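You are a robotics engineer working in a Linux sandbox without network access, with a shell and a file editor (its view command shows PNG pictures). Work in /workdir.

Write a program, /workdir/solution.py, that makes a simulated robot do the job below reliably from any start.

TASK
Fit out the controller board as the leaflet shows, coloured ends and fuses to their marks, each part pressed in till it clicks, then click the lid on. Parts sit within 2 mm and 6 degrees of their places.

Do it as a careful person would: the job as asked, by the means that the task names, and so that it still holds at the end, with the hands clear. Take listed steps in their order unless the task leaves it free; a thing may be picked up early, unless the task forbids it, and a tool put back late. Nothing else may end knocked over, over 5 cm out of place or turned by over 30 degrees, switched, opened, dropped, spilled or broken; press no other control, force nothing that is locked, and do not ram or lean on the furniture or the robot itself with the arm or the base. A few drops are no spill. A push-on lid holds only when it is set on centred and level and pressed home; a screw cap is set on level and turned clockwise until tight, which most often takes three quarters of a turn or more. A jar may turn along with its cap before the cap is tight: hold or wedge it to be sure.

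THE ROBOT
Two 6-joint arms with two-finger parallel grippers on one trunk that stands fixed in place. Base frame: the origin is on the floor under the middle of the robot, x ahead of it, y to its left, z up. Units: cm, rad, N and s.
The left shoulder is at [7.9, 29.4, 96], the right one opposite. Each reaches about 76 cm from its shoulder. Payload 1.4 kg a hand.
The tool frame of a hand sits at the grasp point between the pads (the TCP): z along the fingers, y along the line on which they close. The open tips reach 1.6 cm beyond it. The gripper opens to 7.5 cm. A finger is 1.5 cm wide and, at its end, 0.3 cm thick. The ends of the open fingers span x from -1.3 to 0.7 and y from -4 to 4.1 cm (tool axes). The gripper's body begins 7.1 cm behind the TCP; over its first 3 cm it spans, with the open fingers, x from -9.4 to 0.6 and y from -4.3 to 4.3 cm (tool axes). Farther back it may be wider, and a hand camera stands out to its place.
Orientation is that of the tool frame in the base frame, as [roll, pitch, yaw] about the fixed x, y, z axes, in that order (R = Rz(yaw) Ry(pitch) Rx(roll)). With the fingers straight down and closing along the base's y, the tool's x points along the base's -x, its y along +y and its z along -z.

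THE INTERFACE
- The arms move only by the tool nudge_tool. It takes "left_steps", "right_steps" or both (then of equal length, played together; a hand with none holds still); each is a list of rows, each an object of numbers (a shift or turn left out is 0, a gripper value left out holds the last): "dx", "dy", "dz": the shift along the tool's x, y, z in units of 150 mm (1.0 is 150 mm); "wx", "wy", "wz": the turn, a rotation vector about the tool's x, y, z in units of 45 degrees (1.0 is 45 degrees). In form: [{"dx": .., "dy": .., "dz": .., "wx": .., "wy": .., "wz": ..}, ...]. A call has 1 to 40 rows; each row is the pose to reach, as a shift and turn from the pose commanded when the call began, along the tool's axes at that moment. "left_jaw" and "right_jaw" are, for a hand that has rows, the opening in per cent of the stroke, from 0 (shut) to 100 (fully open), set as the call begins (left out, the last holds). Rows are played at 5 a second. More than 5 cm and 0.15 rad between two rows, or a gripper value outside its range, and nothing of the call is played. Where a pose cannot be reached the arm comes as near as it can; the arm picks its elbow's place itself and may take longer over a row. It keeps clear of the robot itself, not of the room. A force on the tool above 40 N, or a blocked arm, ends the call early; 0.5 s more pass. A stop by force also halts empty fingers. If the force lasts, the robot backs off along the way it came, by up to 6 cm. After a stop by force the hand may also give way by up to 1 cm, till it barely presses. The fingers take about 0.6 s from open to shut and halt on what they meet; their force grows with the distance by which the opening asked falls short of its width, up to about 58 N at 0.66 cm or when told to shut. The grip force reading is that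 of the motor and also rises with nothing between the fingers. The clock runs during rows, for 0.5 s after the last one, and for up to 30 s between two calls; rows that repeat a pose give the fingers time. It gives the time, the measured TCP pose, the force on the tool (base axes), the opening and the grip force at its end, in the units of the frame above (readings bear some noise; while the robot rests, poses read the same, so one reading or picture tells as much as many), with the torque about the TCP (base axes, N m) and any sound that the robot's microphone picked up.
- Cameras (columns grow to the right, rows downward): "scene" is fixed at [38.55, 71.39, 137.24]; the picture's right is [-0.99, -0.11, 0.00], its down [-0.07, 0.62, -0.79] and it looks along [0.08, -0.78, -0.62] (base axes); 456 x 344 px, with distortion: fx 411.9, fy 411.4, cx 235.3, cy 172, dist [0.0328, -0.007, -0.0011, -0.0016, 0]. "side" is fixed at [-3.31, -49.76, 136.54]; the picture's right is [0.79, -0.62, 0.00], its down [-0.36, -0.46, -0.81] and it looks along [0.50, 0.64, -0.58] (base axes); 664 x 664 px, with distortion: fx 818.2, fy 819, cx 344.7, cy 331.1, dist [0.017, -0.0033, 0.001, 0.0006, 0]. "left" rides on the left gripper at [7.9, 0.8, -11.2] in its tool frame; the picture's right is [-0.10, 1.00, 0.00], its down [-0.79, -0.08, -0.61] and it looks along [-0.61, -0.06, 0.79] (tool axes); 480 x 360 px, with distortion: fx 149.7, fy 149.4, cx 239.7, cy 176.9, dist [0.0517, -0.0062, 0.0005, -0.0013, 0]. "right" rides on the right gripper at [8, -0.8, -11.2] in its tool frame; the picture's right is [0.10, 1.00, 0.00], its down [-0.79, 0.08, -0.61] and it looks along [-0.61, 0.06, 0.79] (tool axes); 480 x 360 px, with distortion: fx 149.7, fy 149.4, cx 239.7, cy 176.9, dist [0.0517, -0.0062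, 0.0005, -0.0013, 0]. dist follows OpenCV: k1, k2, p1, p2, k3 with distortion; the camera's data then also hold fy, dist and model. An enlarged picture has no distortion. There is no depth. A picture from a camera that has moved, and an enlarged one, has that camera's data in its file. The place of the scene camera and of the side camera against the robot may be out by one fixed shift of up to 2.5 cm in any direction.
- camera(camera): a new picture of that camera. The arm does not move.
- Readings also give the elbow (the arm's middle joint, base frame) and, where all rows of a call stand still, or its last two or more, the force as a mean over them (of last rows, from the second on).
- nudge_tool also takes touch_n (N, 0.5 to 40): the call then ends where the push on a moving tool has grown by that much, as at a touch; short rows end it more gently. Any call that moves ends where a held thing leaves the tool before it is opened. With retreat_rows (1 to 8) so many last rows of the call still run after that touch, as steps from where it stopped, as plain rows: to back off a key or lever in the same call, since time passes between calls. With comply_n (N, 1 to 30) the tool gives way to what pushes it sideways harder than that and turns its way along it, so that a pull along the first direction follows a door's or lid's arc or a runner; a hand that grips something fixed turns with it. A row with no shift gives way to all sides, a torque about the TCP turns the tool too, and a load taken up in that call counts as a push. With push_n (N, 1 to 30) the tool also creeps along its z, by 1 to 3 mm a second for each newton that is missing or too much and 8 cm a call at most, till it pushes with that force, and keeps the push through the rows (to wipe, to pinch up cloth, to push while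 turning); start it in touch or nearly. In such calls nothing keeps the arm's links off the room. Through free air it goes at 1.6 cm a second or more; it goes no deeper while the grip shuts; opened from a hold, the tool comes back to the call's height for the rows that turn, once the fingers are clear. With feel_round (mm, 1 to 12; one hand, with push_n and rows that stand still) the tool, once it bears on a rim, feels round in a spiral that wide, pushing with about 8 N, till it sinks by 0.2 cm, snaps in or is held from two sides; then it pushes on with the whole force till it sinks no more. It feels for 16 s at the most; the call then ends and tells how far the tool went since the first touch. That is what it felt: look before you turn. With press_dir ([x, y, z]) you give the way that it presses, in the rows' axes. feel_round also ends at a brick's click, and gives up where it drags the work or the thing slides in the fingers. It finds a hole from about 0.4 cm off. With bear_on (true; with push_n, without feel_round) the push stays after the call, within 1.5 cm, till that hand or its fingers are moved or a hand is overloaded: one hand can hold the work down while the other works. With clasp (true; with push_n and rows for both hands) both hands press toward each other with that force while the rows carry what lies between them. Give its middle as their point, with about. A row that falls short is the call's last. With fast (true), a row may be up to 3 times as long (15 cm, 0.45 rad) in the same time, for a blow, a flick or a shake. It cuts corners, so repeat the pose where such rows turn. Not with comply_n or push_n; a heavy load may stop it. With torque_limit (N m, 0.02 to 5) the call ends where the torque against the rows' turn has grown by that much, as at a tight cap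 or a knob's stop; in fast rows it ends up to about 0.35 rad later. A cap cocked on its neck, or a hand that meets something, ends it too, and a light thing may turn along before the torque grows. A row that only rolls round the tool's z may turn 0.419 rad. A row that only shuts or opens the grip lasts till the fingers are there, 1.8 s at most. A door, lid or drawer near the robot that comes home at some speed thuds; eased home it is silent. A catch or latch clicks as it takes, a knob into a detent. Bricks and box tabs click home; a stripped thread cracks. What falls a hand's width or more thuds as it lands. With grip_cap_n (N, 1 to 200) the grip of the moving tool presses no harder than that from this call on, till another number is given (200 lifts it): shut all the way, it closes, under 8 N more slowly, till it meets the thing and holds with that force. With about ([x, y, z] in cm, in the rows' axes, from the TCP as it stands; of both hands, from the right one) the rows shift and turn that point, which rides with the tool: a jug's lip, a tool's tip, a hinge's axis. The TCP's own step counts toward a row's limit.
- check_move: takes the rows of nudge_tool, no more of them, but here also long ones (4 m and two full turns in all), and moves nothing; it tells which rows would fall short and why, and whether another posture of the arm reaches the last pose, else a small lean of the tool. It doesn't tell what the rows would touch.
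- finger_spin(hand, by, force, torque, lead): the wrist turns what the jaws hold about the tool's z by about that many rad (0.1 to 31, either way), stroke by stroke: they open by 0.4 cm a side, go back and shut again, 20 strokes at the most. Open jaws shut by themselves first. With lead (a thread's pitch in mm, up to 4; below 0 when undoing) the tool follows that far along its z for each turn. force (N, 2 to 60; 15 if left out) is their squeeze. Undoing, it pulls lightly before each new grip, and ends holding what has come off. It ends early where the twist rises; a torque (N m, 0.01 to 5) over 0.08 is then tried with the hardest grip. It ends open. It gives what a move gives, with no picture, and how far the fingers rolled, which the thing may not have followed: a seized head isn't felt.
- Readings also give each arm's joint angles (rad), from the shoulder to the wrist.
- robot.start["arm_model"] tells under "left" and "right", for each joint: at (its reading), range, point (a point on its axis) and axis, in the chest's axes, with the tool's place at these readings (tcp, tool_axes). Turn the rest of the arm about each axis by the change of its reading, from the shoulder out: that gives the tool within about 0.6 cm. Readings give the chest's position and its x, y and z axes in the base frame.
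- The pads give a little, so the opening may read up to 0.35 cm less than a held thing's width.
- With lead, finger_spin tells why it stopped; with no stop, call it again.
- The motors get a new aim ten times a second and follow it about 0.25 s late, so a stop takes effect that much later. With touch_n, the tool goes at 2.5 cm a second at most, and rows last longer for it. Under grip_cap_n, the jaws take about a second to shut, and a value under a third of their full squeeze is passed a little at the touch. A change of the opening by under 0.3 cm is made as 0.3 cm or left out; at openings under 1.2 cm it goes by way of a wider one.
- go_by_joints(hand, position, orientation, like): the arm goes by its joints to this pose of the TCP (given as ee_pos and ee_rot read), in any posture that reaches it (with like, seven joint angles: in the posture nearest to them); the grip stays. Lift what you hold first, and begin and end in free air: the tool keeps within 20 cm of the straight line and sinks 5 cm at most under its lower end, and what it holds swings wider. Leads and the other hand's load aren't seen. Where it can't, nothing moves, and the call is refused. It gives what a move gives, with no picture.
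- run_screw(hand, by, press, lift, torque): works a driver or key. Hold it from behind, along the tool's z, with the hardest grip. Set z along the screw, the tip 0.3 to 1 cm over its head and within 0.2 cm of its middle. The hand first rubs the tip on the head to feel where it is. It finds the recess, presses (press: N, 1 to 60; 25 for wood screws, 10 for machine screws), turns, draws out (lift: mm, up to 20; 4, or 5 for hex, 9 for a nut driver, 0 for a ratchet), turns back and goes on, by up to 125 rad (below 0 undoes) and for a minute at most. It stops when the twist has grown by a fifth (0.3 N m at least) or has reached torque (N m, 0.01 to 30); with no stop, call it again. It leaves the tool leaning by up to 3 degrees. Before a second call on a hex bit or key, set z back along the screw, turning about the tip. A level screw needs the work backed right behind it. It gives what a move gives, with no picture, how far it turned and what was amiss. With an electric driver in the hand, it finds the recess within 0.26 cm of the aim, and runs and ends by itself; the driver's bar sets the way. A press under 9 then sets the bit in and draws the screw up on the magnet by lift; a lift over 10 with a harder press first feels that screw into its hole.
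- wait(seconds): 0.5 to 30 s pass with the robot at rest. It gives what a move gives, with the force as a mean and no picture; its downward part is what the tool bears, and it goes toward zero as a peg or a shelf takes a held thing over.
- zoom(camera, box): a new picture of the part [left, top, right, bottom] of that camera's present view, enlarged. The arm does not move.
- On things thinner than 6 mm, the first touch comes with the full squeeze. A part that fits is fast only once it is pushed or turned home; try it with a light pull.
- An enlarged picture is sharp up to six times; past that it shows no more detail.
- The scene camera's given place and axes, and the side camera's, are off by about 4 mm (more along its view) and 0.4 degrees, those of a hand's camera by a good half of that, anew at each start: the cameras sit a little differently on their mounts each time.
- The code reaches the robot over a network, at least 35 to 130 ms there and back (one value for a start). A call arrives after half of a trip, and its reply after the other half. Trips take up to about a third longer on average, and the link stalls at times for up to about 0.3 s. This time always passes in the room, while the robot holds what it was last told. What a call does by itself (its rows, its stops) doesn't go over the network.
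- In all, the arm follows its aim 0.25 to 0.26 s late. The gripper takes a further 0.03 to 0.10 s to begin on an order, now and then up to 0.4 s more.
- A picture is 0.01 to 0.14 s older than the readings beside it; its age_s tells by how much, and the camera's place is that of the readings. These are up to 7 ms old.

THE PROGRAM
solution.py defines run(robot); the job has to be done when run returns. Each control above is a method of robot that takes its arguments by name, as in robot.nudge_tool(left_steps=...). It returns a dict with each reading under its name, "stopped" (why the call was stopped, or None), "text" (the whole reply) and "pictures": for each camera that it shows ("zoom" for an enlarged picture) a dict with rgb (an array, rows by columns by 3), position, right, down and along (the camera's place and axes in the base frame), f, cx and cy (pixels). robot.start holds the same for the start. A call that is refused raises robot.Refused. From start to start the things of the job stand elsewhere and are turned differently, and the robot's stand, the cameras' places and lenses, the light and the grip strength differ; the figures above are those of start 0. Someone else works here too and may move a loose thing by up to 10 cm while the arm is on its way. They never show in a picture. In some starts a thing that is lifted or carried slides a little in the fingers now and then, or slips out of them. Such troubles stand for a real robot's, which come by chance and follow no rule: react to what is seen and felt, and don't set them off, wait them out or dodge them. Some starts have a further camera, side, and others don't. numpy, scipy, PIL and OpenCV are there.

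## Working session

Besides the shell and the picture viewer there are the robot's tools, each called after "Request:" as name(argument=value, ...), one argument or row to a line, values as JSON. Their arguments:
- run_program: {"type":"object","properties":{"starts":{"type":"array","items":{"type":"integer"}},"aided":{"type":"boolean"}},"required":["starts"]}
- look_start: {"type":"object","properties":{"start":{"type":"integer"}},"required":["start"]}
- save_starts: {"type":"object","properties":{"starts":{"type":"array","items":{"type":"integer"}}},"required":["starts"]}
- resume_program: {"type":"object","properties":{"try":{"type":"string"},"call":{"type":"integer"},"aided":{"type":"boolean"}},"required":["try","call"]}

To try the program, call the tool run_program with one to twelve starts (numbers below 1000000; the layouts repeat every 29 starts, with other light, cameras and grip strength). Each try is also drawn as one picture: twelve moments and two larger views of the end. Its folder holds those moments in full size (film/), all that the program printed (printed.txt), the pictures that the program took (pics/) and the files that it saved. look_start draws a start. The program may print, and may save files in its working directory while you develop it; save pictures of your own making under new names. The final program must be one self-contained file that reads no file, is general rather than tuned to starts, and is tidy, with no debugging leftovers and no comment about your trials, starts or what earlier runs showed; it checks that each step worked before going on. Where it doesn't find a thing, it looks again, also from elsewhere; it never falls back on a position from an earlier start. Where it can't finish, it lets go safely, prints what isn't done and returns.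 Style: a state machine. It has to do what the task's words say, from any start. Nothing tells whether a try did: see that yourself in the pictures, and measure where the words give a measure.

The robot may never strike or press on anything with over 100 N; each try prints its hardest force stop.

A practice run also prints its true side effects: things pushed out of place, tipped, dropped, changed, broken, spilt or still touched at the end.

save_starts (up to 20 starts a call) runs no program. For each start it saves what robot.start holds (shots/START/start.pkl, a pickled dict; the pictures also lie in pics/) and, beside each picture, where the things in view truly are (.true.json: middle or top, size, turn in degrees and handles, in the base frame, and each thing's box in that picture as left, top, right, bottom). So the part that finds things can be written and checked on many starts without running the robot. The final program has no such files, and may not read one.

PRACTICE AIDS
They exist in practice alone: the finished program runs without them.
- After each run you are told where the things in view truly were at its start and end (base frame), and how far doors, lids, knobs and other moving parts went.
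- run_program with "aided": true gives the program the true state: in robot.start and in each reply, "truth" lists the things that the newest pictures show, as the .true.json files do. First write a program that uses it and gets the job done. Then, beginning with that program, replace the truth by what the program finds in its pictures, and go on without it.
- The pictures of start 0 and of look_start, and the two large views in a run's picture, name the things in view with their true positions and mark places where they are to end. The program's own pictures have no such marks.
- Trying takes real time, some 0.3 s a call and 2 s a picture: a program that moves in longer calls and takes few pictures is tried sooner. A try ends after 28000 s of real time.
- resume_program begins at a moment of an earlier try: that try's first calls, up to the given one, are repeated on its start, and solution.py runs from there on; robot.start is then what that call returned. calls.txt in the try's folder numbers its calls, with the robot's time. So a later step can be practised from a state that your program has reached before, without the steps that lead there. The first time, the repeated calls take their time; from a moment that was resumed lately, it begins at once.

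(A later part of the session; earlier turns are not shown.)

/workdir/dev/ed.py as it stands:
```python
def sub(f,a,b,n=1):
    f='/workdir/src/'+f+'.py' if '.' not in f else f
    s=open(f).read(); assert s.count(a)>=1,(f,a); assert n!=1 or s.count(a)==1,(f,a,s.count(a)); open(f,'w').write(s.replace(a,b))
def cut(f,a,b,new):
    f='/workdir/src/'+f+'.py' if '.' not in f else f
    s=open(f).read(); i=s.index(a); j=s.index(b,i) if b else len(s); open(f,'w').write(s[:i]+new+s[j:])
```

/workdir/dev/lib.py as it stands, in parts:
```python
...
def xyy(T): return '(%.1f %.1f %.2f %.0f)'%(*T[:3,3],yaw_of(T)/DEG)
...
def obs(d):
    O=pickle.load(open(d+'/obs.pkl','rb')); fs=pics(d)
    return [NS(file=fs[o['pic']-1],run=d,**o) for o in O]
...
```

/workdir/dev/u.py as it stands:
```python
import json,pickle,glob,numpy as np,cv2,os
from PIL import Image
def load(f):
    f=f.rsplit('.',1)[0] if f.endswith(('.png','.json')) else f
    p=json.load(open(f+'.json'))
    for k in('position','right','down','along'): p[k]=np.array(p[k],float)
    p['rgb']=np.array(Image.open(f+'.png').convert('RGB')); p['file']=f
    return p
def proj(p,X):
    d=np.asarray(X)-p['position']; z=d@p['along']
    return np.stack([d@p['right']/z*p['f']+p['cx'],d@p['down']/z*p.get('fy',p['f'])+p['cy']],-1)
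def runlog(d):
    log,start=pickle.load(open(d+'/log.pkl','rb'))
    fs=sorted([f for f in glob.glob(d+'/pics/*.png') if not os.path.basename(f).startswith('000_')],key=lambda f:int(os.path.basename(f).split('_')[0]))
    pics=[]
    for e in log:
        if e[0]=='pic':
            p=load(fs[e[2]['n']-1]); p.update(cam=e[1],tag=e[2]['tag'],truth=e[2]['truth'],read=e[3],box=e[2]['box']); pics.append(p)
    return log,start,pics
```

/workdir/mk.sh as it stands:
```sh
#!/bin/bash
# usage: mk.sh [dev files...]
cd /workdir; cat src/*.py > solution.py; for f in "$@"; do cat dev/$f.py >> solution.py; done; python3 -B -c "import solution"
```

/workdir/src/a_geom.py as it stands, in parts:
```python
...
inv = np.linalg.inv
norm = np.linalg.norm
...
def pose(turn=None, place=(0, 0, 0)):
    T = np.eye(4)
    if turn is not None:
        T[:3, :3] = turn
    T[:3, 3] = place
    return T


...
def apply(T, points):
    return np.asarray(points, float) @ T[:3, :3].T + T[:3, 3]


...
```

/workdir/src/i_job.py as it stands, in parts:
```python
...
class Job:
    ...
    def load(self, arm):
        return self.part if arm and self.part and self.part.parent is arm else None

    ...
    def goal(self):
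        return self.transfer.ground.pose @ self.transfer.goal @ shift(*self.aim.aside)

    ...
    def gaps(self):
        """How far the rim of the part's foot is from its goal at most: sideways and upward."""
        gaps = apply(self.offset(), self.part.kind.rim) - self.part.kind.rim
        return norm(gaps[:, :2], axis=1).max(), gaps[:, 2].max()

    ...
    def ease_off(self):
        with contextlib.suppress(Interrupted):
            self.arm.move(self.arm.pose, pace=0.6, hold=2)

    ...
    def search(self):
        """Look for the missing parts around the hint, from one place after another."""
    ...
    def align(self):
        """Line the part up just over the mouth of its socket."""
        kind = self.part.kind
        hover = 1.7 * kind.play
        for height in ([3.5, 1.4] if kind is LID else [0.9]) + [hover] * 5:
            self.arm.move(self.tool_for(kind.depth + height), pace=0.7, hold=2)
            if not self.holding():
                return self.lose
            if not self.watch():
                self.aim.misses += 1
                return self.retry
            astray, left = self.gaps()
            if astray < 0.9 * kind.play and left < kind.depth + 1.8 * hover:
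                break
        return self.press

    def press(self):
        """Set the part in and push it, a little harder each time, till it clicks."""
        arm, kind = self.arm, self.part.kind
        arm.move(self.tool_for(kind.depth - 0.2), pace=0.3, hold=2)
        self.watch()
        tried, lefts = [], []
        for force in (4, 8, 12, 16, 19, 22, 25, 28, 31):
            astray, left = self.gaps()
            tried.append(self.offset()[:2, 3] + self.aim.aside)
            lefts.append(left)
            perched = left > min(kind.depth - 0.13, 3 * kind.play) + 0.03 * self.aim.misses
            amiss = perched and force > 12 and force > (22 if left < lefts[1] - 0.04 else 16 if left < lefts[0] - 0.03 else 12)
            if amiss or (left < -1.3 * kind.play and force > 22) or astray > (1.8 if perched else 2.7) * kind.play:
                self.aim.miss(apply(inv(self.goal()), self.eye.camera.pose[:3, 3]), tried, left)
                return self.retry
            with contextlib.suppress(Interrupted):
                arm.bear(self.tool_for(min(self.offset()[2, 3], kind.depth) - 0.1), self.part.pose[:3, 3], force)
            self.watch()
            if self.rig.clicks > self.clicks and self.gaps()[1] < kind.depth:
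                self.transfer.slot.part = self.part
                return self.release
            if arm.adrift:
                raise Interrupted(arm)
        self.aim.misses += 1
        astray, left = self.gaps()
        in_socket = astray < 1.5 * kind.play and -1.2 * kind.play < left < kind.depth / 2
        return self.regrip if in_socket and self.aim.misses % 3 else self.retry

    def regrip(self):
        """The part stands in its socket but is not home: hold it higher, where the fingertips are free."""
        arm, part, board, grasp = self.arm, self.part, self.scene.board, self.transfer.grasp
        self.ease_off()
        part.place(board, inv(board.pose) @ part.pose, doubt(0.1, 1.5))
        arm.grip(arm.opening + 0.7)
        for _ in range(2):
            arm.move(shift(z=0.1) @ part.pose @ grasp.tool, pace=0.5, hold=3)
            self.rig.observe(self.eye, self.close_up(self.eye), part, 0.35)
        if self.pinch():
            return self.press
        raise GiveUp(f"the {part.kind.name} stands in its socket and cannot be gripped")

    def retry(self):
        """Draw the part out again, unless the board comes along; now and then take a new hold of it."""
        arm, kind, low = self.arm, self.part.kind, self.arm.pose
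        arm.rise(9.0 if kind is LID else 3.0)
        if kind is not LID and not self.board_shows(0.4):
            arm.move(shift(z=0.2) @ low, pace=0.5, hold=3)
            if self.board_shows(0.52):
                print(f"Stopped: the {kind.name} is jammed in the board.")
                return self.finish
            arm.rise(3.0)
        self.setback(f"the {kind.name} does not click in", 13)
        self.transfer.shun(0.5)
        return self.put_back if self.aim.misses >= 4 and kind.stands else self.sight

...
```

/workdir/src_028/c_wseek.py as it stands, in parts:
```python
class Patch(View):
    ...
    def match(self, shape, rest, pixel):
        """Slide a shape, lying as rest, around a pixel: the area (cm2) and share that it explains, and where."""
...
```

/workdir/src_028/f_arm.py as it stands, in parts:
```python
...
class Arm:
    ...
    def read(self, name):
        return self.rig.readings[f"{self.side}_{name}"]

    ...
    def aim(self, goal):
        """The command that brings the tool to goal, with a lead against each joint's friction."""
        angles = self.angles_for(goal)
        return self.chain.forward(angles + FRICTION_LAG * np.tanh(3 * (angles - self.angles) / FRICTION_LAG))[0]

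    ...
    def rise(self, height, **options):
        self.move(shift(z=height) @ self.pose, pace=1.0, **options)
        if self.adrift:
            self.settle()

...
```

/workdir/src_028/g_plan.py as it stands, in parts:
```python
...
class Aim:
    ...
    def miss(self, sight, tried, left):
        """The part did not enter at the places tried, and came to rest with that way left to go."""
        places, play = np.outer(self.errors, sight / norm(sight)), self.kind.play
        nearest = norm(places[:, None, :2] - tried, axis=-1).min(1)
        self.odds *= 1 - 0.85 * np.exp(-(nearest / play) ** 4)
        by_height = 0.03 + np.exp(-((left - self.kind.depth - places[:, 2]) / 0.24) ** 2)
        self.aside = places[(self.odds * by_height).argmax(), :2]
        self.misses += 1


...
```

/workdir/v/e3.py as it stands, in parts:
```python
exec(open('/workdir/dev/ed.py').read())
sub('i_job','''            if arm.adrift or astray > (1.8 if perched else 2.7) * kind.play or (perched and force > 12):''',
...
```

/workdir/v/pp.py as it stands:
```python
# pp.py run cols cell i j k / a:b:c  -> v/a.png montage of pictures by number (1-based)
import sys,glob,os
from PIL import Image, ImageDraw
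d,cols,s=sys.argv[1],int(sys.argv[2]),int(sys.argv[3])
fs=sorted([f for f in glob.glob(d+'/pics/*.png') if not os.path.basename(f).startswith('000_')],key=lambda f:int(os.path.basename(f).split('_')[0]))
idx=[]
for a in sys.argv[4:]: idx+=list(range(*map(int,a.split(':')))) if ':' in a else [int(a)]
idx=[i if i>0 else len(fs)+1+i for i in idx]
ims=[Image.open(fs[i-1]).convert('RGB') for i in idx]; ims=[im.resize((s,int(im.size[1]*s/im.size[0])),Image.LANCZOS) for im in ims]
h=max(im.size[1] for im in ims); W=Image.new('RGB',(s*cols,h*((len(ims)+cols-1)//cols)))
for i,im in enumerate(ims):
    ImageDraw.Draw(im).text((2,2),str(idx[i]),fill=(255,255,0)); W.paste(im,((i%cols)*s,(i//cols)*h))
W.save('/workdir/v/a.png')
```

```bash
cd /workdir && awk '/^== /{n++} n>=1 && n<=4' runs/031_start213/trace.txt | cut -c1-190 | head -150
```

```text
== motor driver left head 0 lean 25 cost 1.8 at [53.8  3.6 74.4] to slot [55.6 23.3]
  approach #44
    p30 motor 0.87/90 tool[ 0.10  0.20  4.07| 0.6 -0.5 -0.3] F[-6.  2.  1.] w3.24
  straddle #46
    p31 motor 0.84/107 tool[ 0.05  0.03  1.78|-0.0 -0.2  0.0] F[-0.  0.  3.] w3.24
    p32 motor 0.82/108 tool[ 0.00 -0.09  0.32|-0.3  0.0 -0.3] F[-1.  0.  1.] w3.24
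    p33 motor 0.80/108 tool[-0.01 -0.11 -0.16|-0.2 -0.0 -0.2] F[-4.  2.  1.] w3.24
    p34 motor 0.78/110 tool[-0.11 -0.25 -0.26|-0.6  0.2  0.0] F[ 4. -2. -1.] w3.24
    p35 motor 0.76/93 tool[-0.02 -0.05 -0.07| 0.2 -0.0 -0.0] F[ 7. -3. -1.] w3.24
  take #56
  forget #59
  search #59
    p37 motor 0.82/47 tool[-3.31 -8.15 19.38|-4.2  6.4 61.9] F[ 0.  0. -3.] w7.50
  choose #62
== motor driver left head 0 lean 25 cost 2.3 at [53.8  3.5 74.6] to slot [55.6 23.3]
  approach #62
    p38 motor 0.87/90 tool[ 0.03  0.11  3.87| 0.4 -0.1 -0.5] F[-8.  3.  1.] w3.24
  straddle #64
    p39 motor 0.84/114 tool[-0.05 -0.17  1.61|-0.3  0.1  0.1] F[-4.  2.  0.] w3.24
    p40 motor 0.83/109 tool[ 0.09  0.07  0.71|-0.1 -0.1 -0.0] F[-1.  1.  2.] w3.24
    p41 motor 0.78/108 tool[ 0.06  0.01  0.18|-0.3 -0.1 -0.2] F[-4.  2.  2.] w3.24
    p42 motor 0.75/97 tool[ 0.02  0.06  0.16|-0.2  0.1 -0.2] F[-2.  1. -0.] w3.24
    p43 motor 0.78/102 tool[-0.02 -0.04 -0.24|-0.1  0.1 -0.2] F[ 7. -4. -2.] w3.24
    p44 motor 0.78/94 tool[ 0.05  0.07 -0.07| 0.1 -0.1 -0.2] F[ 5. -3. -2.] w3.24
  take #76
    p45 motor 0.73/75 held[-0.02  0.01 -0.17| 0.2  0.0 -0.5] F[ 0. -1. -2.] w1.90
  carry #79
  sight #80
    p46 board 0.90/333
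  align #81
    p47 board 0.78/193 motor 0.78/93 off[ 0.02  0.08  1.57|-0.2 -0.4  0.3] held[-0.02  0.01 -0.17| 0.2  0.0 -0.6] F[-1.  1.  2.] w1.90
    p48 board 0.77/200 motor 0.81/79 off[-0.03  0.05  0.88|-0.0 -0.2  0.1] held[-0.02  0.01 -0.17| 0.2  0.0 -0.6] F[-4.  1.  1.] w1.90
  press #85
    p49 board 0.74/206 motor 0.79/79 off[-0.07 -0.02  0.49| 0.0  0.0  0.0] held[-0.02  0.01 -0.17| 0.2  0.0 -0.6] F[-2.  1.  4.] w1.90
    p50 board 0.75/211 motor 0.77/77 off[-0.07 -0.01  0.49|-0.1  0.0  0.1] held[-0.02  0.01 -0.17| 0.2  0.0 -0.6] F[-3.  1.  4.] w1.90
    p51 board 0.75/216 motor 0.81/80 off[-0.06 -0.02  0.48|-0.0  0.1  0.1] held[-0.02  0.01 -0.17| 0.2  0.0 -0.6] F[ 1. -1.  9.] w1.90
    p52 board 0.75/224 motor 0.72/70 off[ 0.04  0.02  0.07|-0.0  0.2 -0.0] held[-0.02  0.01 -0.16| 0.2 -0.0 -0.6] F[-2.  1.  4.] w1.90
    p53 board 0.76/225 motor 0.82/74 off[ 0.07  0.01 -0.00|-0.1 -0.1  0.0] held[-0.02  0.01 -0.16| 0.2 -0.0 -0.6] F[ 2. -1. 14.] w1.90
    ! 96 heard: snap
    p54 board 0.72/216 motor 0.82/73 off[ 0.07 -0.03 -0.08|-0.3 -0.2 -0.1] held[-0.02  0.01 -0.16| 0.2 -0.0 -0.6] F[-0.  1. 15.] w1.90
  release #97
  inspect #100
    p55 board 0.74/322 motor 0.84/89 off[ 0.03 -0.02 -0.00|-0.5 -1.7 -1.1] F[ 1.  0. -3.] w2.80
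  choose #101
== motor driver left head 0 lean 30 cost 2.9 at [53.7 -1.4 74.5] to slot [52.4 22.5]
  approach #101
    p56 motor 0.91/93 tool[-0.50 -0.29  3.95|-0.2 -0.1 -0.6] F[-9.  5.  0.] w3.20
  straddle #103
    p57 motor 0.80/116 tool[ 0.13  0.22  1.69| 0.1 -0.2 -0.0] F[-3.  2.  1.] w3.20
    p58 motor 0.81/106 tool[ 0.08 -0.04  0.46|-0.2  0.1 -0.2] F[-5.  2.  1.] w3.20
    p59 motor 0.80/120 tool[ 0.09  0.04 -0.07|-0.1 -0.1 -0.4] F[-1.  1.  0.] w3.20
  take #109
    p60 motor 0.74/84 held[-0.06 -0.02  0.05|-0.2  0.1 -0.4] F[ 4. -2. -3.] w1.94
  carry #112
  sight #113
    p61 board 0.89/475
  align #114
    p62 board 0.77/275 motor 0.88/83 off[ 0.05 -0.09  1.57|-0.1 -0.1 -0.0] held[-0.06 -0.02  0.05|-0.2  0.2 -0.4] F[-0. -0.  2.] w1.94
    p63 board 0.75/267 motor 0.86/61 off[-0.16  0.01  0.72| 0.1  0.1  0.0] held[-0.06 -0.02  0.05|-0.2  0.2 -0.4] F[-1. -0.  3.] w1.94
    p64 board 0.77/270 motor 0.90/66 off[-0.03 -0.04  0.82| 0.0 -0.0  0.0] held[-0.06 -0.02  0.05|-0.2  0.2 -0.4] F[-5.  1.  1.] w1.94
  press #120
    p65 board 0.76/257 motor 0.83/57 off[-0.16  0.02  0.26| 0.3  0.3  0.1] held[-0.06 -0.02  0.05|-0.2  0.1 -0.4] F[-2.  0.  2.] w1.94
    p66 board 0.65/212 motor 0.86/61 off[-0.65  0.22 -0.10| 0.5  1.4  0.1] held[-0.06 -0.02  0.05|-0.2  0.1 -0.4] F[-2.  0.  1.] w1.94
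  retry #124
    p67 board 0.90/503
  sight #126
    p68 board 0.90/511
  align #127
    p69 board 0.76/273 motor 0.83/70 off[ 0.66 -0.23  1.50|-0.2 -0.1  0.2] aim[ 0.63 -0.04] held[-0.06 -0.02  0.05|-0.2  0.1 -0.4] F[-5.  1.  2.] w1.94
    p70 board 0.74/270 motor 0.81/75 off[ 0.48 -0.14  0.77| 0.1  0.1  0.0] aim[ 0.63 -0.04] held[-0.06 -0.02  0.05|-0.2  0.1 -0.4] F[-2.  0.  3.] w1.94
    p71 board 0.74/279 motor 0.88/70 off[ 0.60 -0.19  0.87|-0.0 -0.1 -0.1] aim[ 0.63 -0.04] held[-0.06 -0.02  0.05|-0.2  0.1 -0.4] F[-3.  1.  1.] w1.94
    p72 board 0.74/269 motor 0.86/70 off[ 0.75 -0.20  0.91|-0.1 -0.2  0.0] aim[ 0.63 -0.04] held[-0.06 -0.02  0.05|-0.2  0.1 -0.4] F[-6.  1.  2.] w1.94
    p73 board 0.73/263 motor 0.73/66 off[ 0.47 -0.02  0.70| 0.1  0.1  0.0] aim[ 0.63 -0.04] held[-0.06 -0.02  0.05|-0.2  0.1 -0.4] F[ 2. -1.  0.] w1.94
    p74 board 0.71/254 motor 0.72/65 off[ 0.47 -0.01  0.69| 0.2  0.1  0.1] aim[ 0.63 -0.04] held[-0.06 -0.02  0.05|-0.2  0.1 -0.4] F[ 2. -1. -0.] w1.94
  press #139
    p75 board 0.75/261 motor 0.85/57 off[ 0.51 -0.01  0.39|-0.1  0.2  0.0] aim[ 0.63 -0.04] held[-0.06 -0.02  0.05|-0.2  0.1 -0.4] F[-4.  0.  2.] w1.94
    p76 board 0.71/238 motor 0.72/48 off[ 0.42  0.04  0.12| 0.2  0.5  0.1] aim[ 0.63 -0.04] held[-0.06 -0.02  0.05|-0.2  0.1 -0.4] F[-0.  1.  1.] w1.94
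    p77 board 0.72/254 motor 0.77/46 off[ 0.42  0.03 -0.10| 0.1  0.5  0.0] aim[ 0.63 -0.04] held[-0.06 -0.02  0.05|-0.2  0.1 -0.4] F[ 0. -0.  5.] w1.94
    p78 board 0.72/258 motor 0.85/52 off[ 0.45  0.02 -0.12|-0.0  0.3  0.1] aim[ 0.63 -0.04] held[-0.06 -0.02  0.05|-0.2  0.1 -0.4] F[ 2. -1. 12.] w1.94
    p79 board 0.69/245 motor 0.78/47 off[ 0.45  0.02 -0.12| 0.0  0.7  0.0] aim[ 0.63 -0.04] held[-0.06 -0.02  0.05|-0.2  0.1 -0.4] F[-2.  0. 16.] w1.94
    p80 board 0.69/246 motor 0.82/49 off[ 0.46  0.02 -0.14| 0.0  0.4  0.1] aim[ 0.63 -0.04] held[-0.06 -0.02  0.05|-0.2  0.1 -0.4] F[-3.  1. 21.] w1.94
    p81 board 0.73/251 motor 0.79/50 off[ 0.45  0.02 -0.13|-0.0  0.3  0.1] aim[ 0.63 -0.04] held[-0.06 -0.02  0.05|-0.2  0.1 -0.4] F[-1. -0. 22.] w1.94
    p82 board 0.73/252 motor 0.81/51 off[ 0.46  0.02 -0.15| 0.2  0.6  0.1] aim[ 0.63 -0.04] held[-0.06 -0.02  0.05|-0.2  0.1 -0.4] F[-1.  0. 25.] w1.94
    p83 board 0.76/265 motor 0.73/44 off[ 0.47  0.01 -0.17|-0.1  0.0  0.1] aim[ 0.63 -0.04] held[-0.06 -0.02  0.05|-0.2  0.1 -0.4] F[ 1.  0. 26.] w1.94
    p84 board 0.72/252 motor 0.80/47 off[ 0.49  0.01 -0.19| 0.0  0.2  0.2] aim[ 0.63 -0.04] held[-0.06 -0.02  0.05|-0.2  0.1 -0.4] F[ 2.  0. 26.] w1.94
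  retry #159
    p85 board 0.89/430
  sight #161
    p86 board 0.91/413
  align #162
    p87 board 0.73/279 motor 0.81/64 off[ 0.52 -0.08  1.07|-0.0  0.4  0.1] aim[ 0.63 -0.04] held[-0.06 -0.02  0.05|-0.2  0.1 -0.4] F[ 4. -1. -2.] w1.94
    p88 board 0.72/275 motor 0.84/66 off[ 0.63 -0.10  0.94|-0.2 -0.0  0.2] aim[ 0.63 -0.04] held[-0.06 -0.02  0.05|-0.2  0.1 -0.4] F[-1.  0.  3.] w1.94
  press #166
    p89 board 0.73/259 motor 0.76/54 off[ 0.44  0.01  0.37| 0.1  0.1 -0.1] aim[ 0.63 -0.04] held[-0.06 -0.02  0.05|-0.2  0.1 -0.4] F[-1.  0.  2.] w1.94
    p90 board 0.74/259 motor 0.63/48 off[ 0.39  0.09  0.06| 0.3  0.5  0.0] aim[ 0.63 -0.04] held[-0.06 -0.02  0.05|-0.2  0.1 -0.4] F[-1.  0. -1.] w1.94
    p91 board 0.72/246 motor 0.74/46 off[ 0.41  0.11 -0.16| 0.2  0.5  0.0] aim[ 0.63 -0.04] held[-0.06 -0.02  0.05|-0.2  0.1 -0.4] F[-1. -0.  2.] w1.94
    p92 board 0.72/242 motor 0.79/48 off[ 0.42  0.10 -0.17| 0.2  0.5  0.1] aim[ 0.63 -0.04] held[-0.06 -0.02  0.05|-0.2  0.1 -0.4] F[ 0. -0. 10.] w1.94
    p93 board 0.73/242 motor 0.80/49 off[ 0.43  0.10 -0.18| 0.1  0.5  0.1] aim[ 0.63 -0.04] held[-0.06 -0.02  0.05|-0.2  0.1 -0.4] F[-1. -0. 18.] w1.94
    p94 board 0.72/244 motor 0.81/50 off[ 0.43  0.09 -0.18| 0.2  0.4  0.1] aim[ 0.63 -0.04] held[-0.06 -0.02  0.05|-0.2  0.1 -0.4] F[-1. -0. 21.] w1.94
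    p95 board 0.72/238 motor 0.80/49 off[ 0.41  0.10 -0.17| 0.3  0.6  0.1] aim[ 0.63 -0.04] held[-0.06 -0.02  0.05|-0.2  0.1 -0.4] F[-2.  1. 21.] w1.94
    p96 board 0.71/234 motor 0.76/47 off[ 0.41  0.10 -0.17| 0.3  0.4  0.2] aim[ 0.63 -0.04] held[-0.06 -0.02  0.05|-0.2  0.1 -0.4] F[-1.  2. 24.] w1.94
    p97 board 0.72/247 motor 0.77/47 off[ 0.44  0.09 -0.20| 0.2  0.2  0.1] aim[ 0.63 -0.04] held[-0.06 -0.02  0.05|-0.2  0.1 -0.4] F[-1.  0. 26.] w1.94
  retry #184
    p98 board 0.89/437
  sight #186
    p99 board 0.90/423
  align #187
    p100 board 0.75/295 motor 0.87/69 off[ 0.12 -0.06  1.27| 0.1  0.1  0.2] aim[ 0.04 -0.  ] held[-0.06 -0.02  0.05|-0.2  0.1 -0.4] F[ 5. -1. -2.] w1.94
    p101 board 0.76/261 motor 0.92/66 off[-0.03  0.03  0.86| 0.1 -0.0  0.2] aim[ 0.04 -0.  ] held[-0.06 -0.02  0.05|-0.2  0.1 -0.4] F[-0. -0.  3.] w1.94
  press #191
    p102 board 0.75/256 motor 0.83/57 off[-0.10  0.06  0.39| 0.4  0.2  0.1] aim[ 0.04 -0.  ] held[-0.06 -0.02  0.05|-0.2  0.1 -0.4] F[-3.  1.  5.] w1.94
    p103 board 0.75/253 motor 0.88/56 off[-0.10  0.05  0.40| 0.3  0.1  0.1] aim[ 0.04 -0.  ] held[-0.06 -0.02  0.05|-0.2  0.1 -0.4] F[-5.  2.  7.] w1.94
    p104 board 0.76/256 motor 0.78/52 off[-0.09  0.04  0.40| 0.5  0.3  0.1] aim[ 0.04 -0.  ] held[-0.06 -0.02  0.05|-0.2  0.1 -0.4] F[-5.  2. 10.] w1.94
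    p105 board 0.76/257 motor 0.86/56 off[-0.08  0.04  0.40| 0.2 -0.0  0.1] aim[ 0.04 -0.  ] held[-0.06 -0.02  0.05|-0.2  0.1 -0.4] F[ 1. -1. 14.] w1.94
    p106 board 0.76/261 motor 0.76/53 off[-0.07  0.04  0.38| 0.1  0.4  0.1] aim[ 0.04 -0.  ] held[-0.06 -0.02  0.05|-0.2  0.1 -0.4] F[-0. -1. 16.] w1.94
    p107 board 0.76/250 motor 0.82/55 off[-0.07  0.03  0.38|-0.1  0.3  0.1] aim[ 0.04 -0.  ] held[-0.06 -0.02  0.05|-0.2  0.1 -0.4] F[-1. -0. 21.] w1.94
    p108 board 0.75/250 motor 0.79/54 off[-0.07  0.03  0.39| 0.1  0.5  0.1] aim[ 0.04 -0.  ] held[-0.06 -0.02  0.05|-0.2  0.1 -0.4] F[-3.  1. 21.] w1.94
    p109 board 0.76/255 motor 0.81/57 off[-0.06  0.03  0.45|-0.2 -0.7 -0.0] aim[ 0.04 -0.  ] held[-0.05 -0.01  0.12|-0.3 -0.8 -0.5] F[-1.  0. 21.] w1.94
    p110 board 0.73/251 motor 0.72/52 off[-0.07  0.03  0.42|-0.1  0.2 -0.0] aim[ 0.04 -0.  ] held[-0.05 -0.01  0.12|-0.3 -0.8 -0.5] F[ 1.  0. 26.] w1.94
    p111 board 0.72/250 motor 0.80/60 off[-0.04  0.01  0.39|-0.0  0.2  0.0] aim[ 0.04 -0.  ] held[-0.05 -0.01  0.12|-0.3 -0.8 -0.5] F[ 2.  1. 26.] w1.94
  retry #211
    p112 board 0.89/523
  put_back #213
  carry #213
  set_down #214
    p114 motor 0.81/94 off[-0.05  0.13  1.51|-0.1  0.3  0.2] held[-0.05 -0.01  0.12|-0.3 -0.8 -0.5] F[-1.  1.  2.] w1.94
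  release #221
  inspect #224
    p115 motor 0.83/117 tool[-0.17 -0.06  3.15| 0.3  1.5  0.6] F[ 1.  0. -3.] w3.24
  choose #225
== motor driver left head -90 lean 10 cost 0.0 at [43.7 -0.9 74.4] to slot [47.7 22.5]
  approach #225
    p116 motor 0.80/189 tool[-0.37 -0.36  3.81|-0.2 -0.1  0.5] F[ 0. -1.  1.] w2.30
  straddle #227
    p117 motor 0.79/199 tool[-0.10 -0.03  1.83|-0.2  0.3 -0.2] F[-5.  5.  1.] w2.30
    p118 motor 0.77/201 tool[-0.03 -0.01  0.56| 0.0 -0.1 -0.2] F[-0.  0.  2.] w2.30
    p119 motor 0.78/187 tool[ 0.09 -0.03  0.09|-0.0 -0.2 -0.3] F[-1.  1.  2.] w2.30
  take #233
    p120 motor 0.77/137 held[-0.05 -0.10  0.06| 0.2  1.4 -0.9] F[ 1. -2. -4.] w0.98
  carry #236
  sight #237
    p121 board 0.89/789
  align #238
    p122 board 0.61/255 motor 0.69/111 off[ 0.08 -0.05  1.53| 0.0 -0.0  0.1] held[-0.05 -0.11  0.06| 0.2  1.4 -0.9] F[-0. -0.  2.] w0.98
    p123 board 0.67/286 motor 0.70/109 off[-0.02  0.04  0.81| 0.2  0.1  0.1] held[-0.05 -0.11  0.06| 0.2  1.4 -0.9] F[-1.  0.  2.] w0.98
  press #242
    p124 board 0.70/294 motor 0.60/92 off[-0.02  0.04  0.35| 0.1  0.1  0.2] held[-0.05 -0.10  0.06| 0.2  1.4 -0.9] F[-0. -0.  2.] w0.98
    p125 board 0.71/297 motor 0.59/91 off[-0.03  0.02  0.13| 0.2  0.3  0.1] held[-0.05 -0.10  0.06| 0.2  1.4 -0.9] F[-5.  1.  1.] w0.98 motor 0.63/98 MISS off[-0.03  0.02  0.13| 0.2  0.3  0.
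    p126 board 0.69/288 motor 0.60/91 off[-0.03 -0.01  0.09| 0.0  0.1  0.2] held[-0.05 -0.10  0.06| 0.2  1.4 -0.9] F[-2.  0.  5.] w0.98
    p127 board 0.68/289 motor 0.58/88 off[-0.04 -0.00  0.09|-0.1  0.1  0.1] held[-0.05 -0.10  0.06| 0.2  1.4 -0.9] F[0. 0. 9.] w0.98 motor 0.61/93 MISS off[-0.04 -0.00  0.09|-0.1  0.1  0.1] 
```

```bash
cd /workdir && python3 v/pp.py runs/031_start214 2 640 -14 -11
```

```text
(no output)
```

View /workdir/v/a.png

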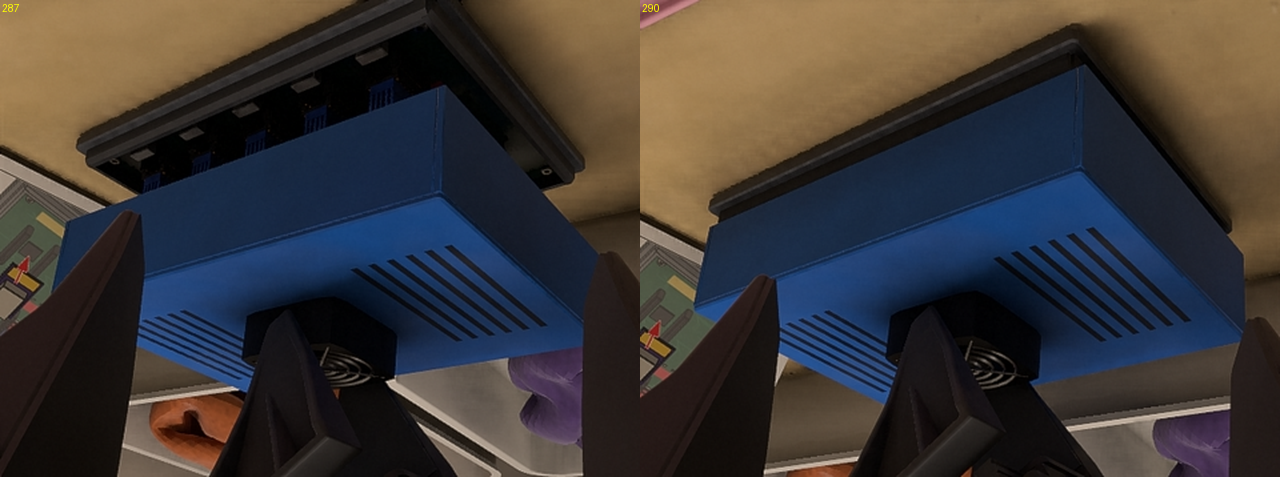

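```bash
cd /workdir && cat > v/t82.py <<'E'
exec(open('/workdir/dev/lib.py').read())
d=sys.argv[1]
s=''
for o in obs(d):
    if o.name=='board' and int(sys.argv[2])<=o.pic<=int(sys.argv[3]):
        s+='%d%s%s '%(o.pic,o.state[0],xyy(o.cam@o.after))
print(s)
E
python3 v/t82.py runs/031_start213 46 122
cat > v/t83.py <<'E'
exec(open('/workdir/dev/lib.py').read())
# board creep per press
out=[]
for d in sorted(glob.glob('runs/02[4578]_*')+glob.glob('runs/03[1-9]_*')):
    if not os.path.exists(d+'/obs.pkl'): continue
    O=[NS(**o) for o in pickle.load(open(d+'/obs.pkl','rb'))]
    O=[o for o in O if o.name=='board']
    last=None;cur=[]
    for o in O:
        P=o.cam@o.after
        if o.state=='press': cur.append(P)
        else:
            if cur: out.append((norm(cur[-1][:2,3]-cur[0][:2,3]),len(cur),o.state,d[5:],o.pic))
            cur=[]
ok=np.array([o[0] for o in out if o[2]=='inspect']); print(len(ok),np.percentile(ok,[50,90,99,100]))
for o in sorted(out)[-16:]: print('%.2f'%o[0],*o[1:])
E
python3 v/t83.py; cat v/t76.py | head -40
```

```text
46s(50.1 18.2 74.19 12) 47a(49.9 18.0 74.21 12) 48a(50.0 18.0 74.20 12) 49p(50.1 18.1 74.14 12) 50p(50.1 18.2 74.11 12) 51p(50.1 18.2 74.04 12) 52p(49.9 18.0 74.14 12) 53p(49.9 18.1 73.98 12) 54p(49.9 18.1 74.03 12) 55i(50.4 18.1 74.52 12) 61s(50.0 18.4 74.14 12) 62a(49.6 18.3 74.06 12) 63a(49.8 18.3 74.13 12) 64a(49.8 18.3 74.16 12) 65p(49.8 18.3 74.11 12) 66p(49.8 18.3 74.12 12) 67r(50.0 18.2 74.21 12) 68s(49.7 18.1 74.13 12) 69a(49.6 18.2 74.06 12) 70a(49.7 18.1 74.10 12) 71a(49.8 18.2 74.15 12) 72a(49.8 18.2 74.07 12) 73a(49.8 18.2 74.14 12) 74a(49.8 18.2 74.11 12) 75p(49.8 18.2 74.04 12) 76p(49.8 18.1 74.10 12) 77p(49.7 18.2 74.02 12) 78p(49.7 18.2 73.96 12) 79p(49.7 18.2 73.93 12) 80p(49.6 18.2 73.91 12) 81p(49.5 18.2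 73.86 12) 82p(49.6 18.2 73.86 12) 83p(49.6 18.2 73.82 12) 84p(49.5 18.1 73.74 12) 85r(49.4 18.1 74.49 17) 86s(48.4 18.1 74.05 16) 87a(48.2 18.1 74.24 16) 88a(48.2 18.2 74.01 16) 89p(48.3 18.1 74.08 16) 90p(48.3 18.1 74.11 16) 91p(48.2 18.1 74.02 16) 92p(48.2 18.1 73.96 16) 93p(48.1 18.2 73.93 16) 94p(48.1 18.1 73.93 16) 95p(48.0 18.0 73.95 16) 96p(47.9 18.1 73.81 16) 97p(48.0 18.1 73.81 16) 98r(48.0 18.0 74.41 20) 99s(47.1 17.9 74.05 20) 100a(46.9 17.9 74.22 19) 101a(46.8 18.0 74.01 20) 102p(46.9 18.0 74.06 19) 103p(46.9 18.0 74.03 19) 104p(46.9 17.9 74.01 19) 105p(46.8 18.0 73.99 19) 106p(46.8 18.1 73.95 20) 107p(46.8 18.0 73.94 19) 108p(46.8 17.9 73.96 19) 109p(46.7 18.0 73.88 19) 110p(46.6 18.1 73.81 19) 111p(46.6 17.9 73.73 19) 112r(47.1 18.0 74.42 23) 121s(46.1 18.3 73.89 22) 122a(46.0 18.1 73.85 22) 
649 [0.09 0.17 0.24 0.35]
0.22 5 inspect 031_start217 61
0.22 8 inspect 028_start185 274
0.23 5 inspect 028_start194 97
0.23 5 inspect 027_start177 197
0.23 5 inspect 028_start179 53
0.25 5 inspect 027_start174 44
0.25 4 sight 024_start118 186
0.25 5 inspect 027_start156 130
0.26 5 inspect 025_start121 51
0.28 5 inspect 028_start194 219
0.29 5 inspect 031_start223 55
0.30 9 retry 031_start213 98
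0.31 8 inspect 025_start142 233
0.32 10 retry 031_start213 85
0.35 5 inspect 024_start130 98
0.35 10 retry 031_start213 112
import re,glob,numpy as np
np.set_printoptions(precision=2,suppress=True,linewidth=220)
P=[]
for f in sorted(glob.glob('runs/02[0-9]_*/trace.txt')+glob.glob('runs/01[5-9]_*/trace.txt')):
    cur=None
    for l in open(f):
        if l.startswith('=='): kind=l.split()[1]; head=l[3:45]
        if re.match(r'  \w',l):
            if cur: cur['next']=l.split()[0]; P.append(cur)
            cur=dict(f=f[5:-10],kind=kind,head=head,offs=[],F=[],sh=[],at=l.split()[1]) if l.startswith('  press') else None
        elif cur is not None:
            m=re.findall(r'off\[([^|]*)\|',l)
            if m: cur['offs'].append([float(x) for x in m[-1].split()]); cur['F'].append(float(re.findall(r'F\[([^\]]*)\]',l)[-1].split()[2]))
import pickle; pickle.dump(P,open('/tmp/P.pkl','wb'))
import collections
print(collections.Counter((p['kind'],p['next']) for p in P))
for kind in ('motor','red','blue','terminal','relay','radio','lid'):
    ok=[p for p in P if p['kind']==kind and p['next']=='release' and len(p['offs'])>2]
    a=np.array([np.hypot(*p['offs'][-2][:2]) for p in ok]); z=np.array([p['offs'][-2][2] for p in ok]); n=np.array([len(p['offs'])-1 for p in ok])
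    a0=np.array([np.hypot(*p['offs'][0][:2]) for p in ok])
    print(kind,len(ok),'astray0',np.percentile(a0,[50,90,99,100]),'astray',np.percentile(a,[50,90,99,100]),'z',np.percentile(z,[0,1,50,99,100]),'steps',np.bincount(n))
for i,p in enumerate(P):
    if p['next']=='regrip' or (p['next']=='retry' and len(p['offs'])>6): print(p['f'],p['at'],p['head'],p['next'],len(p['offs']),np.array(p['offs'][-1]),p['F'][-1],'then',P[i+1]['next'] if P[i+1]['f']==p['f'] else '-')
```

```bash
cd /workdir && cat > v/t84.py <<'E'
import re,glob,numpy as np,sys
np.set_printoptions(precision=2,suppress=True,linewidth=220)
for f in sorted(sum([glob.glob('runs/%s_*/trace.txt'%a) for a in sys.argv[1:]],[])):
    seqs=[];cur=None
    for l in open(f):
        if l.startswith('=='):
            m=re.search(r'(\w)\w+ head (\S+) lean (\S+)',l); seqs.append([l.split()[1][:5]+' %s%s/%s'%m.groups()])
        if re.match(r'  \w',l):
            if cur: seqs[-1].append(cur)
            cur=[] if l.startswith('  press') else None
        elif cur is not None:
            m=re.findall(r'off\[([^|]*)\|',l); a=re.findall(r'aim\[([^\]]*)\]',l)
            if m: cur.append([float(x) for x in m[-1].split()]+([float(x) for x in a[-1].split()] if a else []))
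    for s in seqs:
        if len(s)>2:
            print(f[5:8],f[14:-10],s[0],' ; '.join(('@%d,%d '%tuple(np.rint(np.array(p[0][3:])*100)) if len(p[0])>3 else '')+'%d,%d>%d,%d,%d n%d'%(*np.rint(np.array(p[0][:2]+p[-1][:3])*100),len(p)) for p in s[1:]))
E
python3 v/t84.py 025 027 028 031
```

```text
025 121 red l180/30 -24,0>-16,-1,69 n4 ; @6,0 8,-2>30,-3,5 n5
025 121 relay l180/20 -2,-4>-3,-3,41 n5 ; @-20,2 -3,-4>1,-2,-4 n7
025 132 relay l180/10 19,-12>21,-12,54 n4 ; @0,0 -1,-2>-1,-1,-7 n7
025 140 motor l90/25 -4,-24>-5,-23,49 n4 ; @0,1 -1,8>0,1,-4 n6
025 140 relay l-90/30 0,-8>1,-4,44 n5 ; @1,12 -1,0>1,9,-3 n9
025 142 relay r-90/30 -2,-7>-1,-6,44 n5 ; @-1,10 -1,12>-1,7,-3 n8
025 144 motor l90/20 -6,10>-7,14,76 n4 ; @0,-9 1,-14>-2,-11,14 n5
025 144 motor l90/30 -4,5>-4,5,60 n4 ; @0,-14 -4,-14>-2,-15,5 n5
025 148 radio r90/20 3,-27>3,-27,51 n1 ; @0,2 -3,-17>-3,-17,49 n4 ; @0,4 -1,2>-2,3,-7 n5
027 142 relay r-90/30 -2,-4>-1,-4,46 n5 ; @-1,12 -2,15>-2,10,44 n5 ; @1,-24 -5,-24>-5,-24,61 n4 ; @-2,32 6,40>4,39,59 n4
027 154 motor l90/25 20,-9>18,-11,57 n4 ; @0,0 -1,-4>0,1,-2 n5
027 155 motor l-90/10 -18,11>-18,10,53 n4 ; @0,-1 -3,-1>0,0,-2 n5
027 156 motor l90/25 2,-21>1,-20,51 n4 ; @0,2 3,1>-2,1,-6 n5
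027 157 relay l-90/30 -2,-10>-1,-2,41 n5 ; @-2,-28 -5,-35>-5,-37,56 n4 ; @1,15 -2,0>-1,7,-4 n8
027 164 relay l-90/10 -2,-8>-1,-7,41 n5 ; @0,7 -2,-1>-1,-1,-3 n7
027 167 motor l90/25 -24,-5>-23,-3,56 n5 ; @0,0 1,1>0,-2,-2 n5
027 170 motor l0/20 -10,7>-10,8,47 n4 ; @8,-1 10,3>7,-3,-9 n5
027 170 red l180/15 5,-13>2,-12,50 n4 ; @-10,1 -4,-6>-2,-3,-16 n5
027 171 motor r180/25 22,16>26,15,-19 n10 ; @0,0 24,3>20,1,-22 n8
027 174 termi l0/15 -5,5>2,9,61 n5 ; @17,-1 9,-8>12,0,-13 n5
028 171 motor r180/20 6,-1>4,-2,50 n4 ; @-12,-1 -13,6>-8,-2,-11 n5
028 171 red l180/10 -8,2>-8,3,71 n4 ; @8,-1 13,-4>11,-3,1 n5
028 179 termi l180/30 -15,2>-16,3,91 n5 ; @5,0 15,-1>10,2,1 n5
028 185 motor l90/20 16,-2>16,0,56 n4 ; @0,-1 5,-7>-1,-1,-3 n5
028 185 relay l180/20 25,-2>27,-3,48 n3 ; @-1,0 -6,14>-1,4,-7 n8
028 193 motor l90/30 -1,7>-1,7,65 n4 ; @-1,-14 -4,-23>0,-27,10 n5
028 197 motor l-90/5 14,7>13,8,48 n4 ; @0,-4 0,-6>-4,-7,-10 n5
028 197 relay l-90/30 -3,-11>-2,-9,44 n4 ; @1,9 -2,-6>0,5,0 n7
028 199 termi l0/30 1,8>4,9,67 n4 ; @18,-1 19,-6>13,-1,-8 n5
031 212 motor l90/15 17,-16>16,-15,56 n4 ; @0,0 3,-2>0,-3,-1 n5
031 213 motor l0/30 -16,2>-65,22,-10 n2 ; @63,-4 51,-1>49,1,-19 n10 ; @63,-4 44,1>44,9,-20 n9 ; @4,0 -10,6>-4,1,39 n10
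031 214 radio l90/20 -7,-11>-7,-11,45 n4 ; @1,7 -1,4>1,8,-7 n5
031 215 relay l-90/30 -2,-8>-2,-9,44 n4 ; @0,9 -2,-1>-2,8,-1 n8
031 219 motor l90/25 -10,9>-10,9,55 n4 ; @0,-6 -1,-11>1,-9,-1 n5
031 221 motor l90/20 -3,9>-3,9,55 n4 ; @-1,-9 1,-15>0,-5,-1 n5
```

```bash
cd /workdir && python3 - <<'E'
exec(open('dev/ed.py').read())
sub('i_job','''                self.aim.miss(apply(inv(self.goal()), self.eye.camera.pose[:3, 3]), tried, left)
                return self.retry
            with contextlib''','''                break
            with contextlib''')
sub('i_job','''        self.aim.misses += 1
        astray, left = self.gaps()
        in_socket = astray < 1.5 * kind.play and -1.2 * kind.play < left < kind.depth / 2
        return self.regrip if in_socket and self.aim.misses % 3 else self.retry
''','''        else:
            if astray < 1.5 * kind.play and -1.1 * kind.play < left < kind.depth / 2 and self.aim.misses % 3 < 2:
                self.aim.misses += 1
                return self.regrip
        self.aim.miss(apply(inv(self.goal()), self.eye.camera.pose[:3, 3]), tried, left)
        return self.retry
''')
sub('i_job','''        arm, kind, low = self.arm, self.part.kind, self.arm.pose
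        arm.rise(9.0''','''        self.ease_off()
        arm, kind, low = self.arm, self.part.kind, self.arm.pose
        arm.rise(9.0''')
sub('g_plan','''        """The part did not enter at the places tried, and came to rest with that way left to go."""''',
'''        """The part did not enter at the places tried, and came to rest on or beside its socket with that way left to go."""''')
sub('g_plan','''        by_height = 0.03 + np.exp(-((left - self.kind.depth - places[:, 2]) / 0.24) ** 2)
''','''        by_height = 0.03 + sum(np.exp(-((left - rest - places[:, 2]) / 0.24) ** 2) for rest in (self.kind.depth, -play))
''')
E
grep -c "^  regrip" runs/0[23][0-9]_*/trace.txt | grep -v ":0"; python3 v/t76.py 2>&1 | tail -22 | cut -c1-200
```

```text
runs/020_start97/trace.txt:1
runs/027_start154/trace.txt:1
runs/027_start171/trace.txt:1
Counter({('motor', 'release'): 428, ('terminal', 'release'): 169, ('red', 'release'): 85, ('blue', 'release'): 85, ('radio', 'release'): 82, ('relay', 'release'): 80, ('lid', 'release'): 72, ('motor',
motor 426 astray0 [0.06 0.12 0.23 0.37] astray [0.05 0.11 0.24 0.55] z [-0.16 -0.05  0.07  0.2   0.46] steps [  0   0  13  22 342  47   1   0   0   0   1]
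red 83 astray0 [0.05 0.11 0.14 0.14] astray [0.08 0.15 0.21 0.23] z [0.1  0.11 0.34 0.51 0.61] steps [ 0  0  5  3 64 11]
blue 84 astray0 [0.05 0.12 0.14 0.16] astray [0.06 0.11 0.18 0.19] z [0.09 0.1  0.28 0.42 0.42] steps [ 0  0  5  4 68  7]
terminal 168 astray0 [0.06 0.12 0.19 0.2 ] astray [0.06 0.12 0.19 0.29] z [-0.09 -0.08  0.04  0.37  0.72] steps [  0   0   0  24 131  11   0   1   0   1]
relay 79 astray0 [0.06 0.15 0.24 0.25] astray [0.04 0.16 0.23 0.27] z [-0.06 -0.04  0.22  0.39  0.41] steps [ 0  0  1  3  3  5 36 28  3]
radio 81 astray0 [0.04 0.12 0.23 0.33] astray [0.04 0.08 0.18 0.28] z [-0.16  0.04  0.25  0.4   0.4 ] steps [ 0  0  3  7 58 13]
lid 72 astray0 [0.09 0.18 0.31 0.33] astray [0.11 0.17 0.23 0.31] z [-0.28 -0.27  0.01  0.36  0.52] steps [ 0  0  1  7 30 30  4]
016_start39 #138 motor driver left head 0 lean 30 cost 2.1  retry 9 [ 0.19 -0.03 -0.04] 24.0 then retry
016_start39 #184 motor driver left head 0 lean 30 cost 2.1  retry 9 [ 0.23 -0.03 -0.05] 25.0 then release
017_start59 #402 terminal block left head 0 lean 10 cost 0. retry 10 [0.05 0.1  0.55] 28.0 then release
017_start59 #459 terminal block left head 0 lean 20 cost 0. retry 10 [0.1  0.1  0.56] 26.0 then release
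017_start62 #377 terminal block left head 0 lean 15 cost 0. retry 10 [0.11 0.09 0.52] 27.0 then release
017_start63 #151 motor driver left head 180 lean 30 cost 2. regrip 10 [-0.11 -0.03  0.07] 25.0 then release
017_start64 #357 terminal block left head 0 lean 10 cost 0. retry 10 [0.07 0.1  0.53] 27.0 then release
017_start68 #468 radio module left head 0 lean 15 cost 0.5  retry 10 [ 0.59 -0.06 -0.21] 27.0 then -
017_start69 #476 terminal block left head 90 lean 15 cost 0 regrip 10 [ 0.01  0.17 -0.16] 28.0 then release
020_start97 #59 motor driver left head 0 lean 25 cost 1.8  regrip 10 [-0.   -0.03 -0.03] 27.0 then release
027_start154 #506 lid right head 90 lean 30 cost 1.3 at [ 43 regrip 10 [0.02 0.07 0.02] 15.0 then -
027_start171 #128 motor driver right head 180 lean 25 cost 2 regrip 10 [ 0.26  0.15 -0.19] 29.0 then retry
027_start171 #155 motor driver right head 180 lean 25 cost 2 retry 8 [ 0.2   0.01 -0.22] 26.0 then -
```

```bash
cd /workdir && ./mk.sh trace && python3 -c "import solution"
```

```text
(no output)
```

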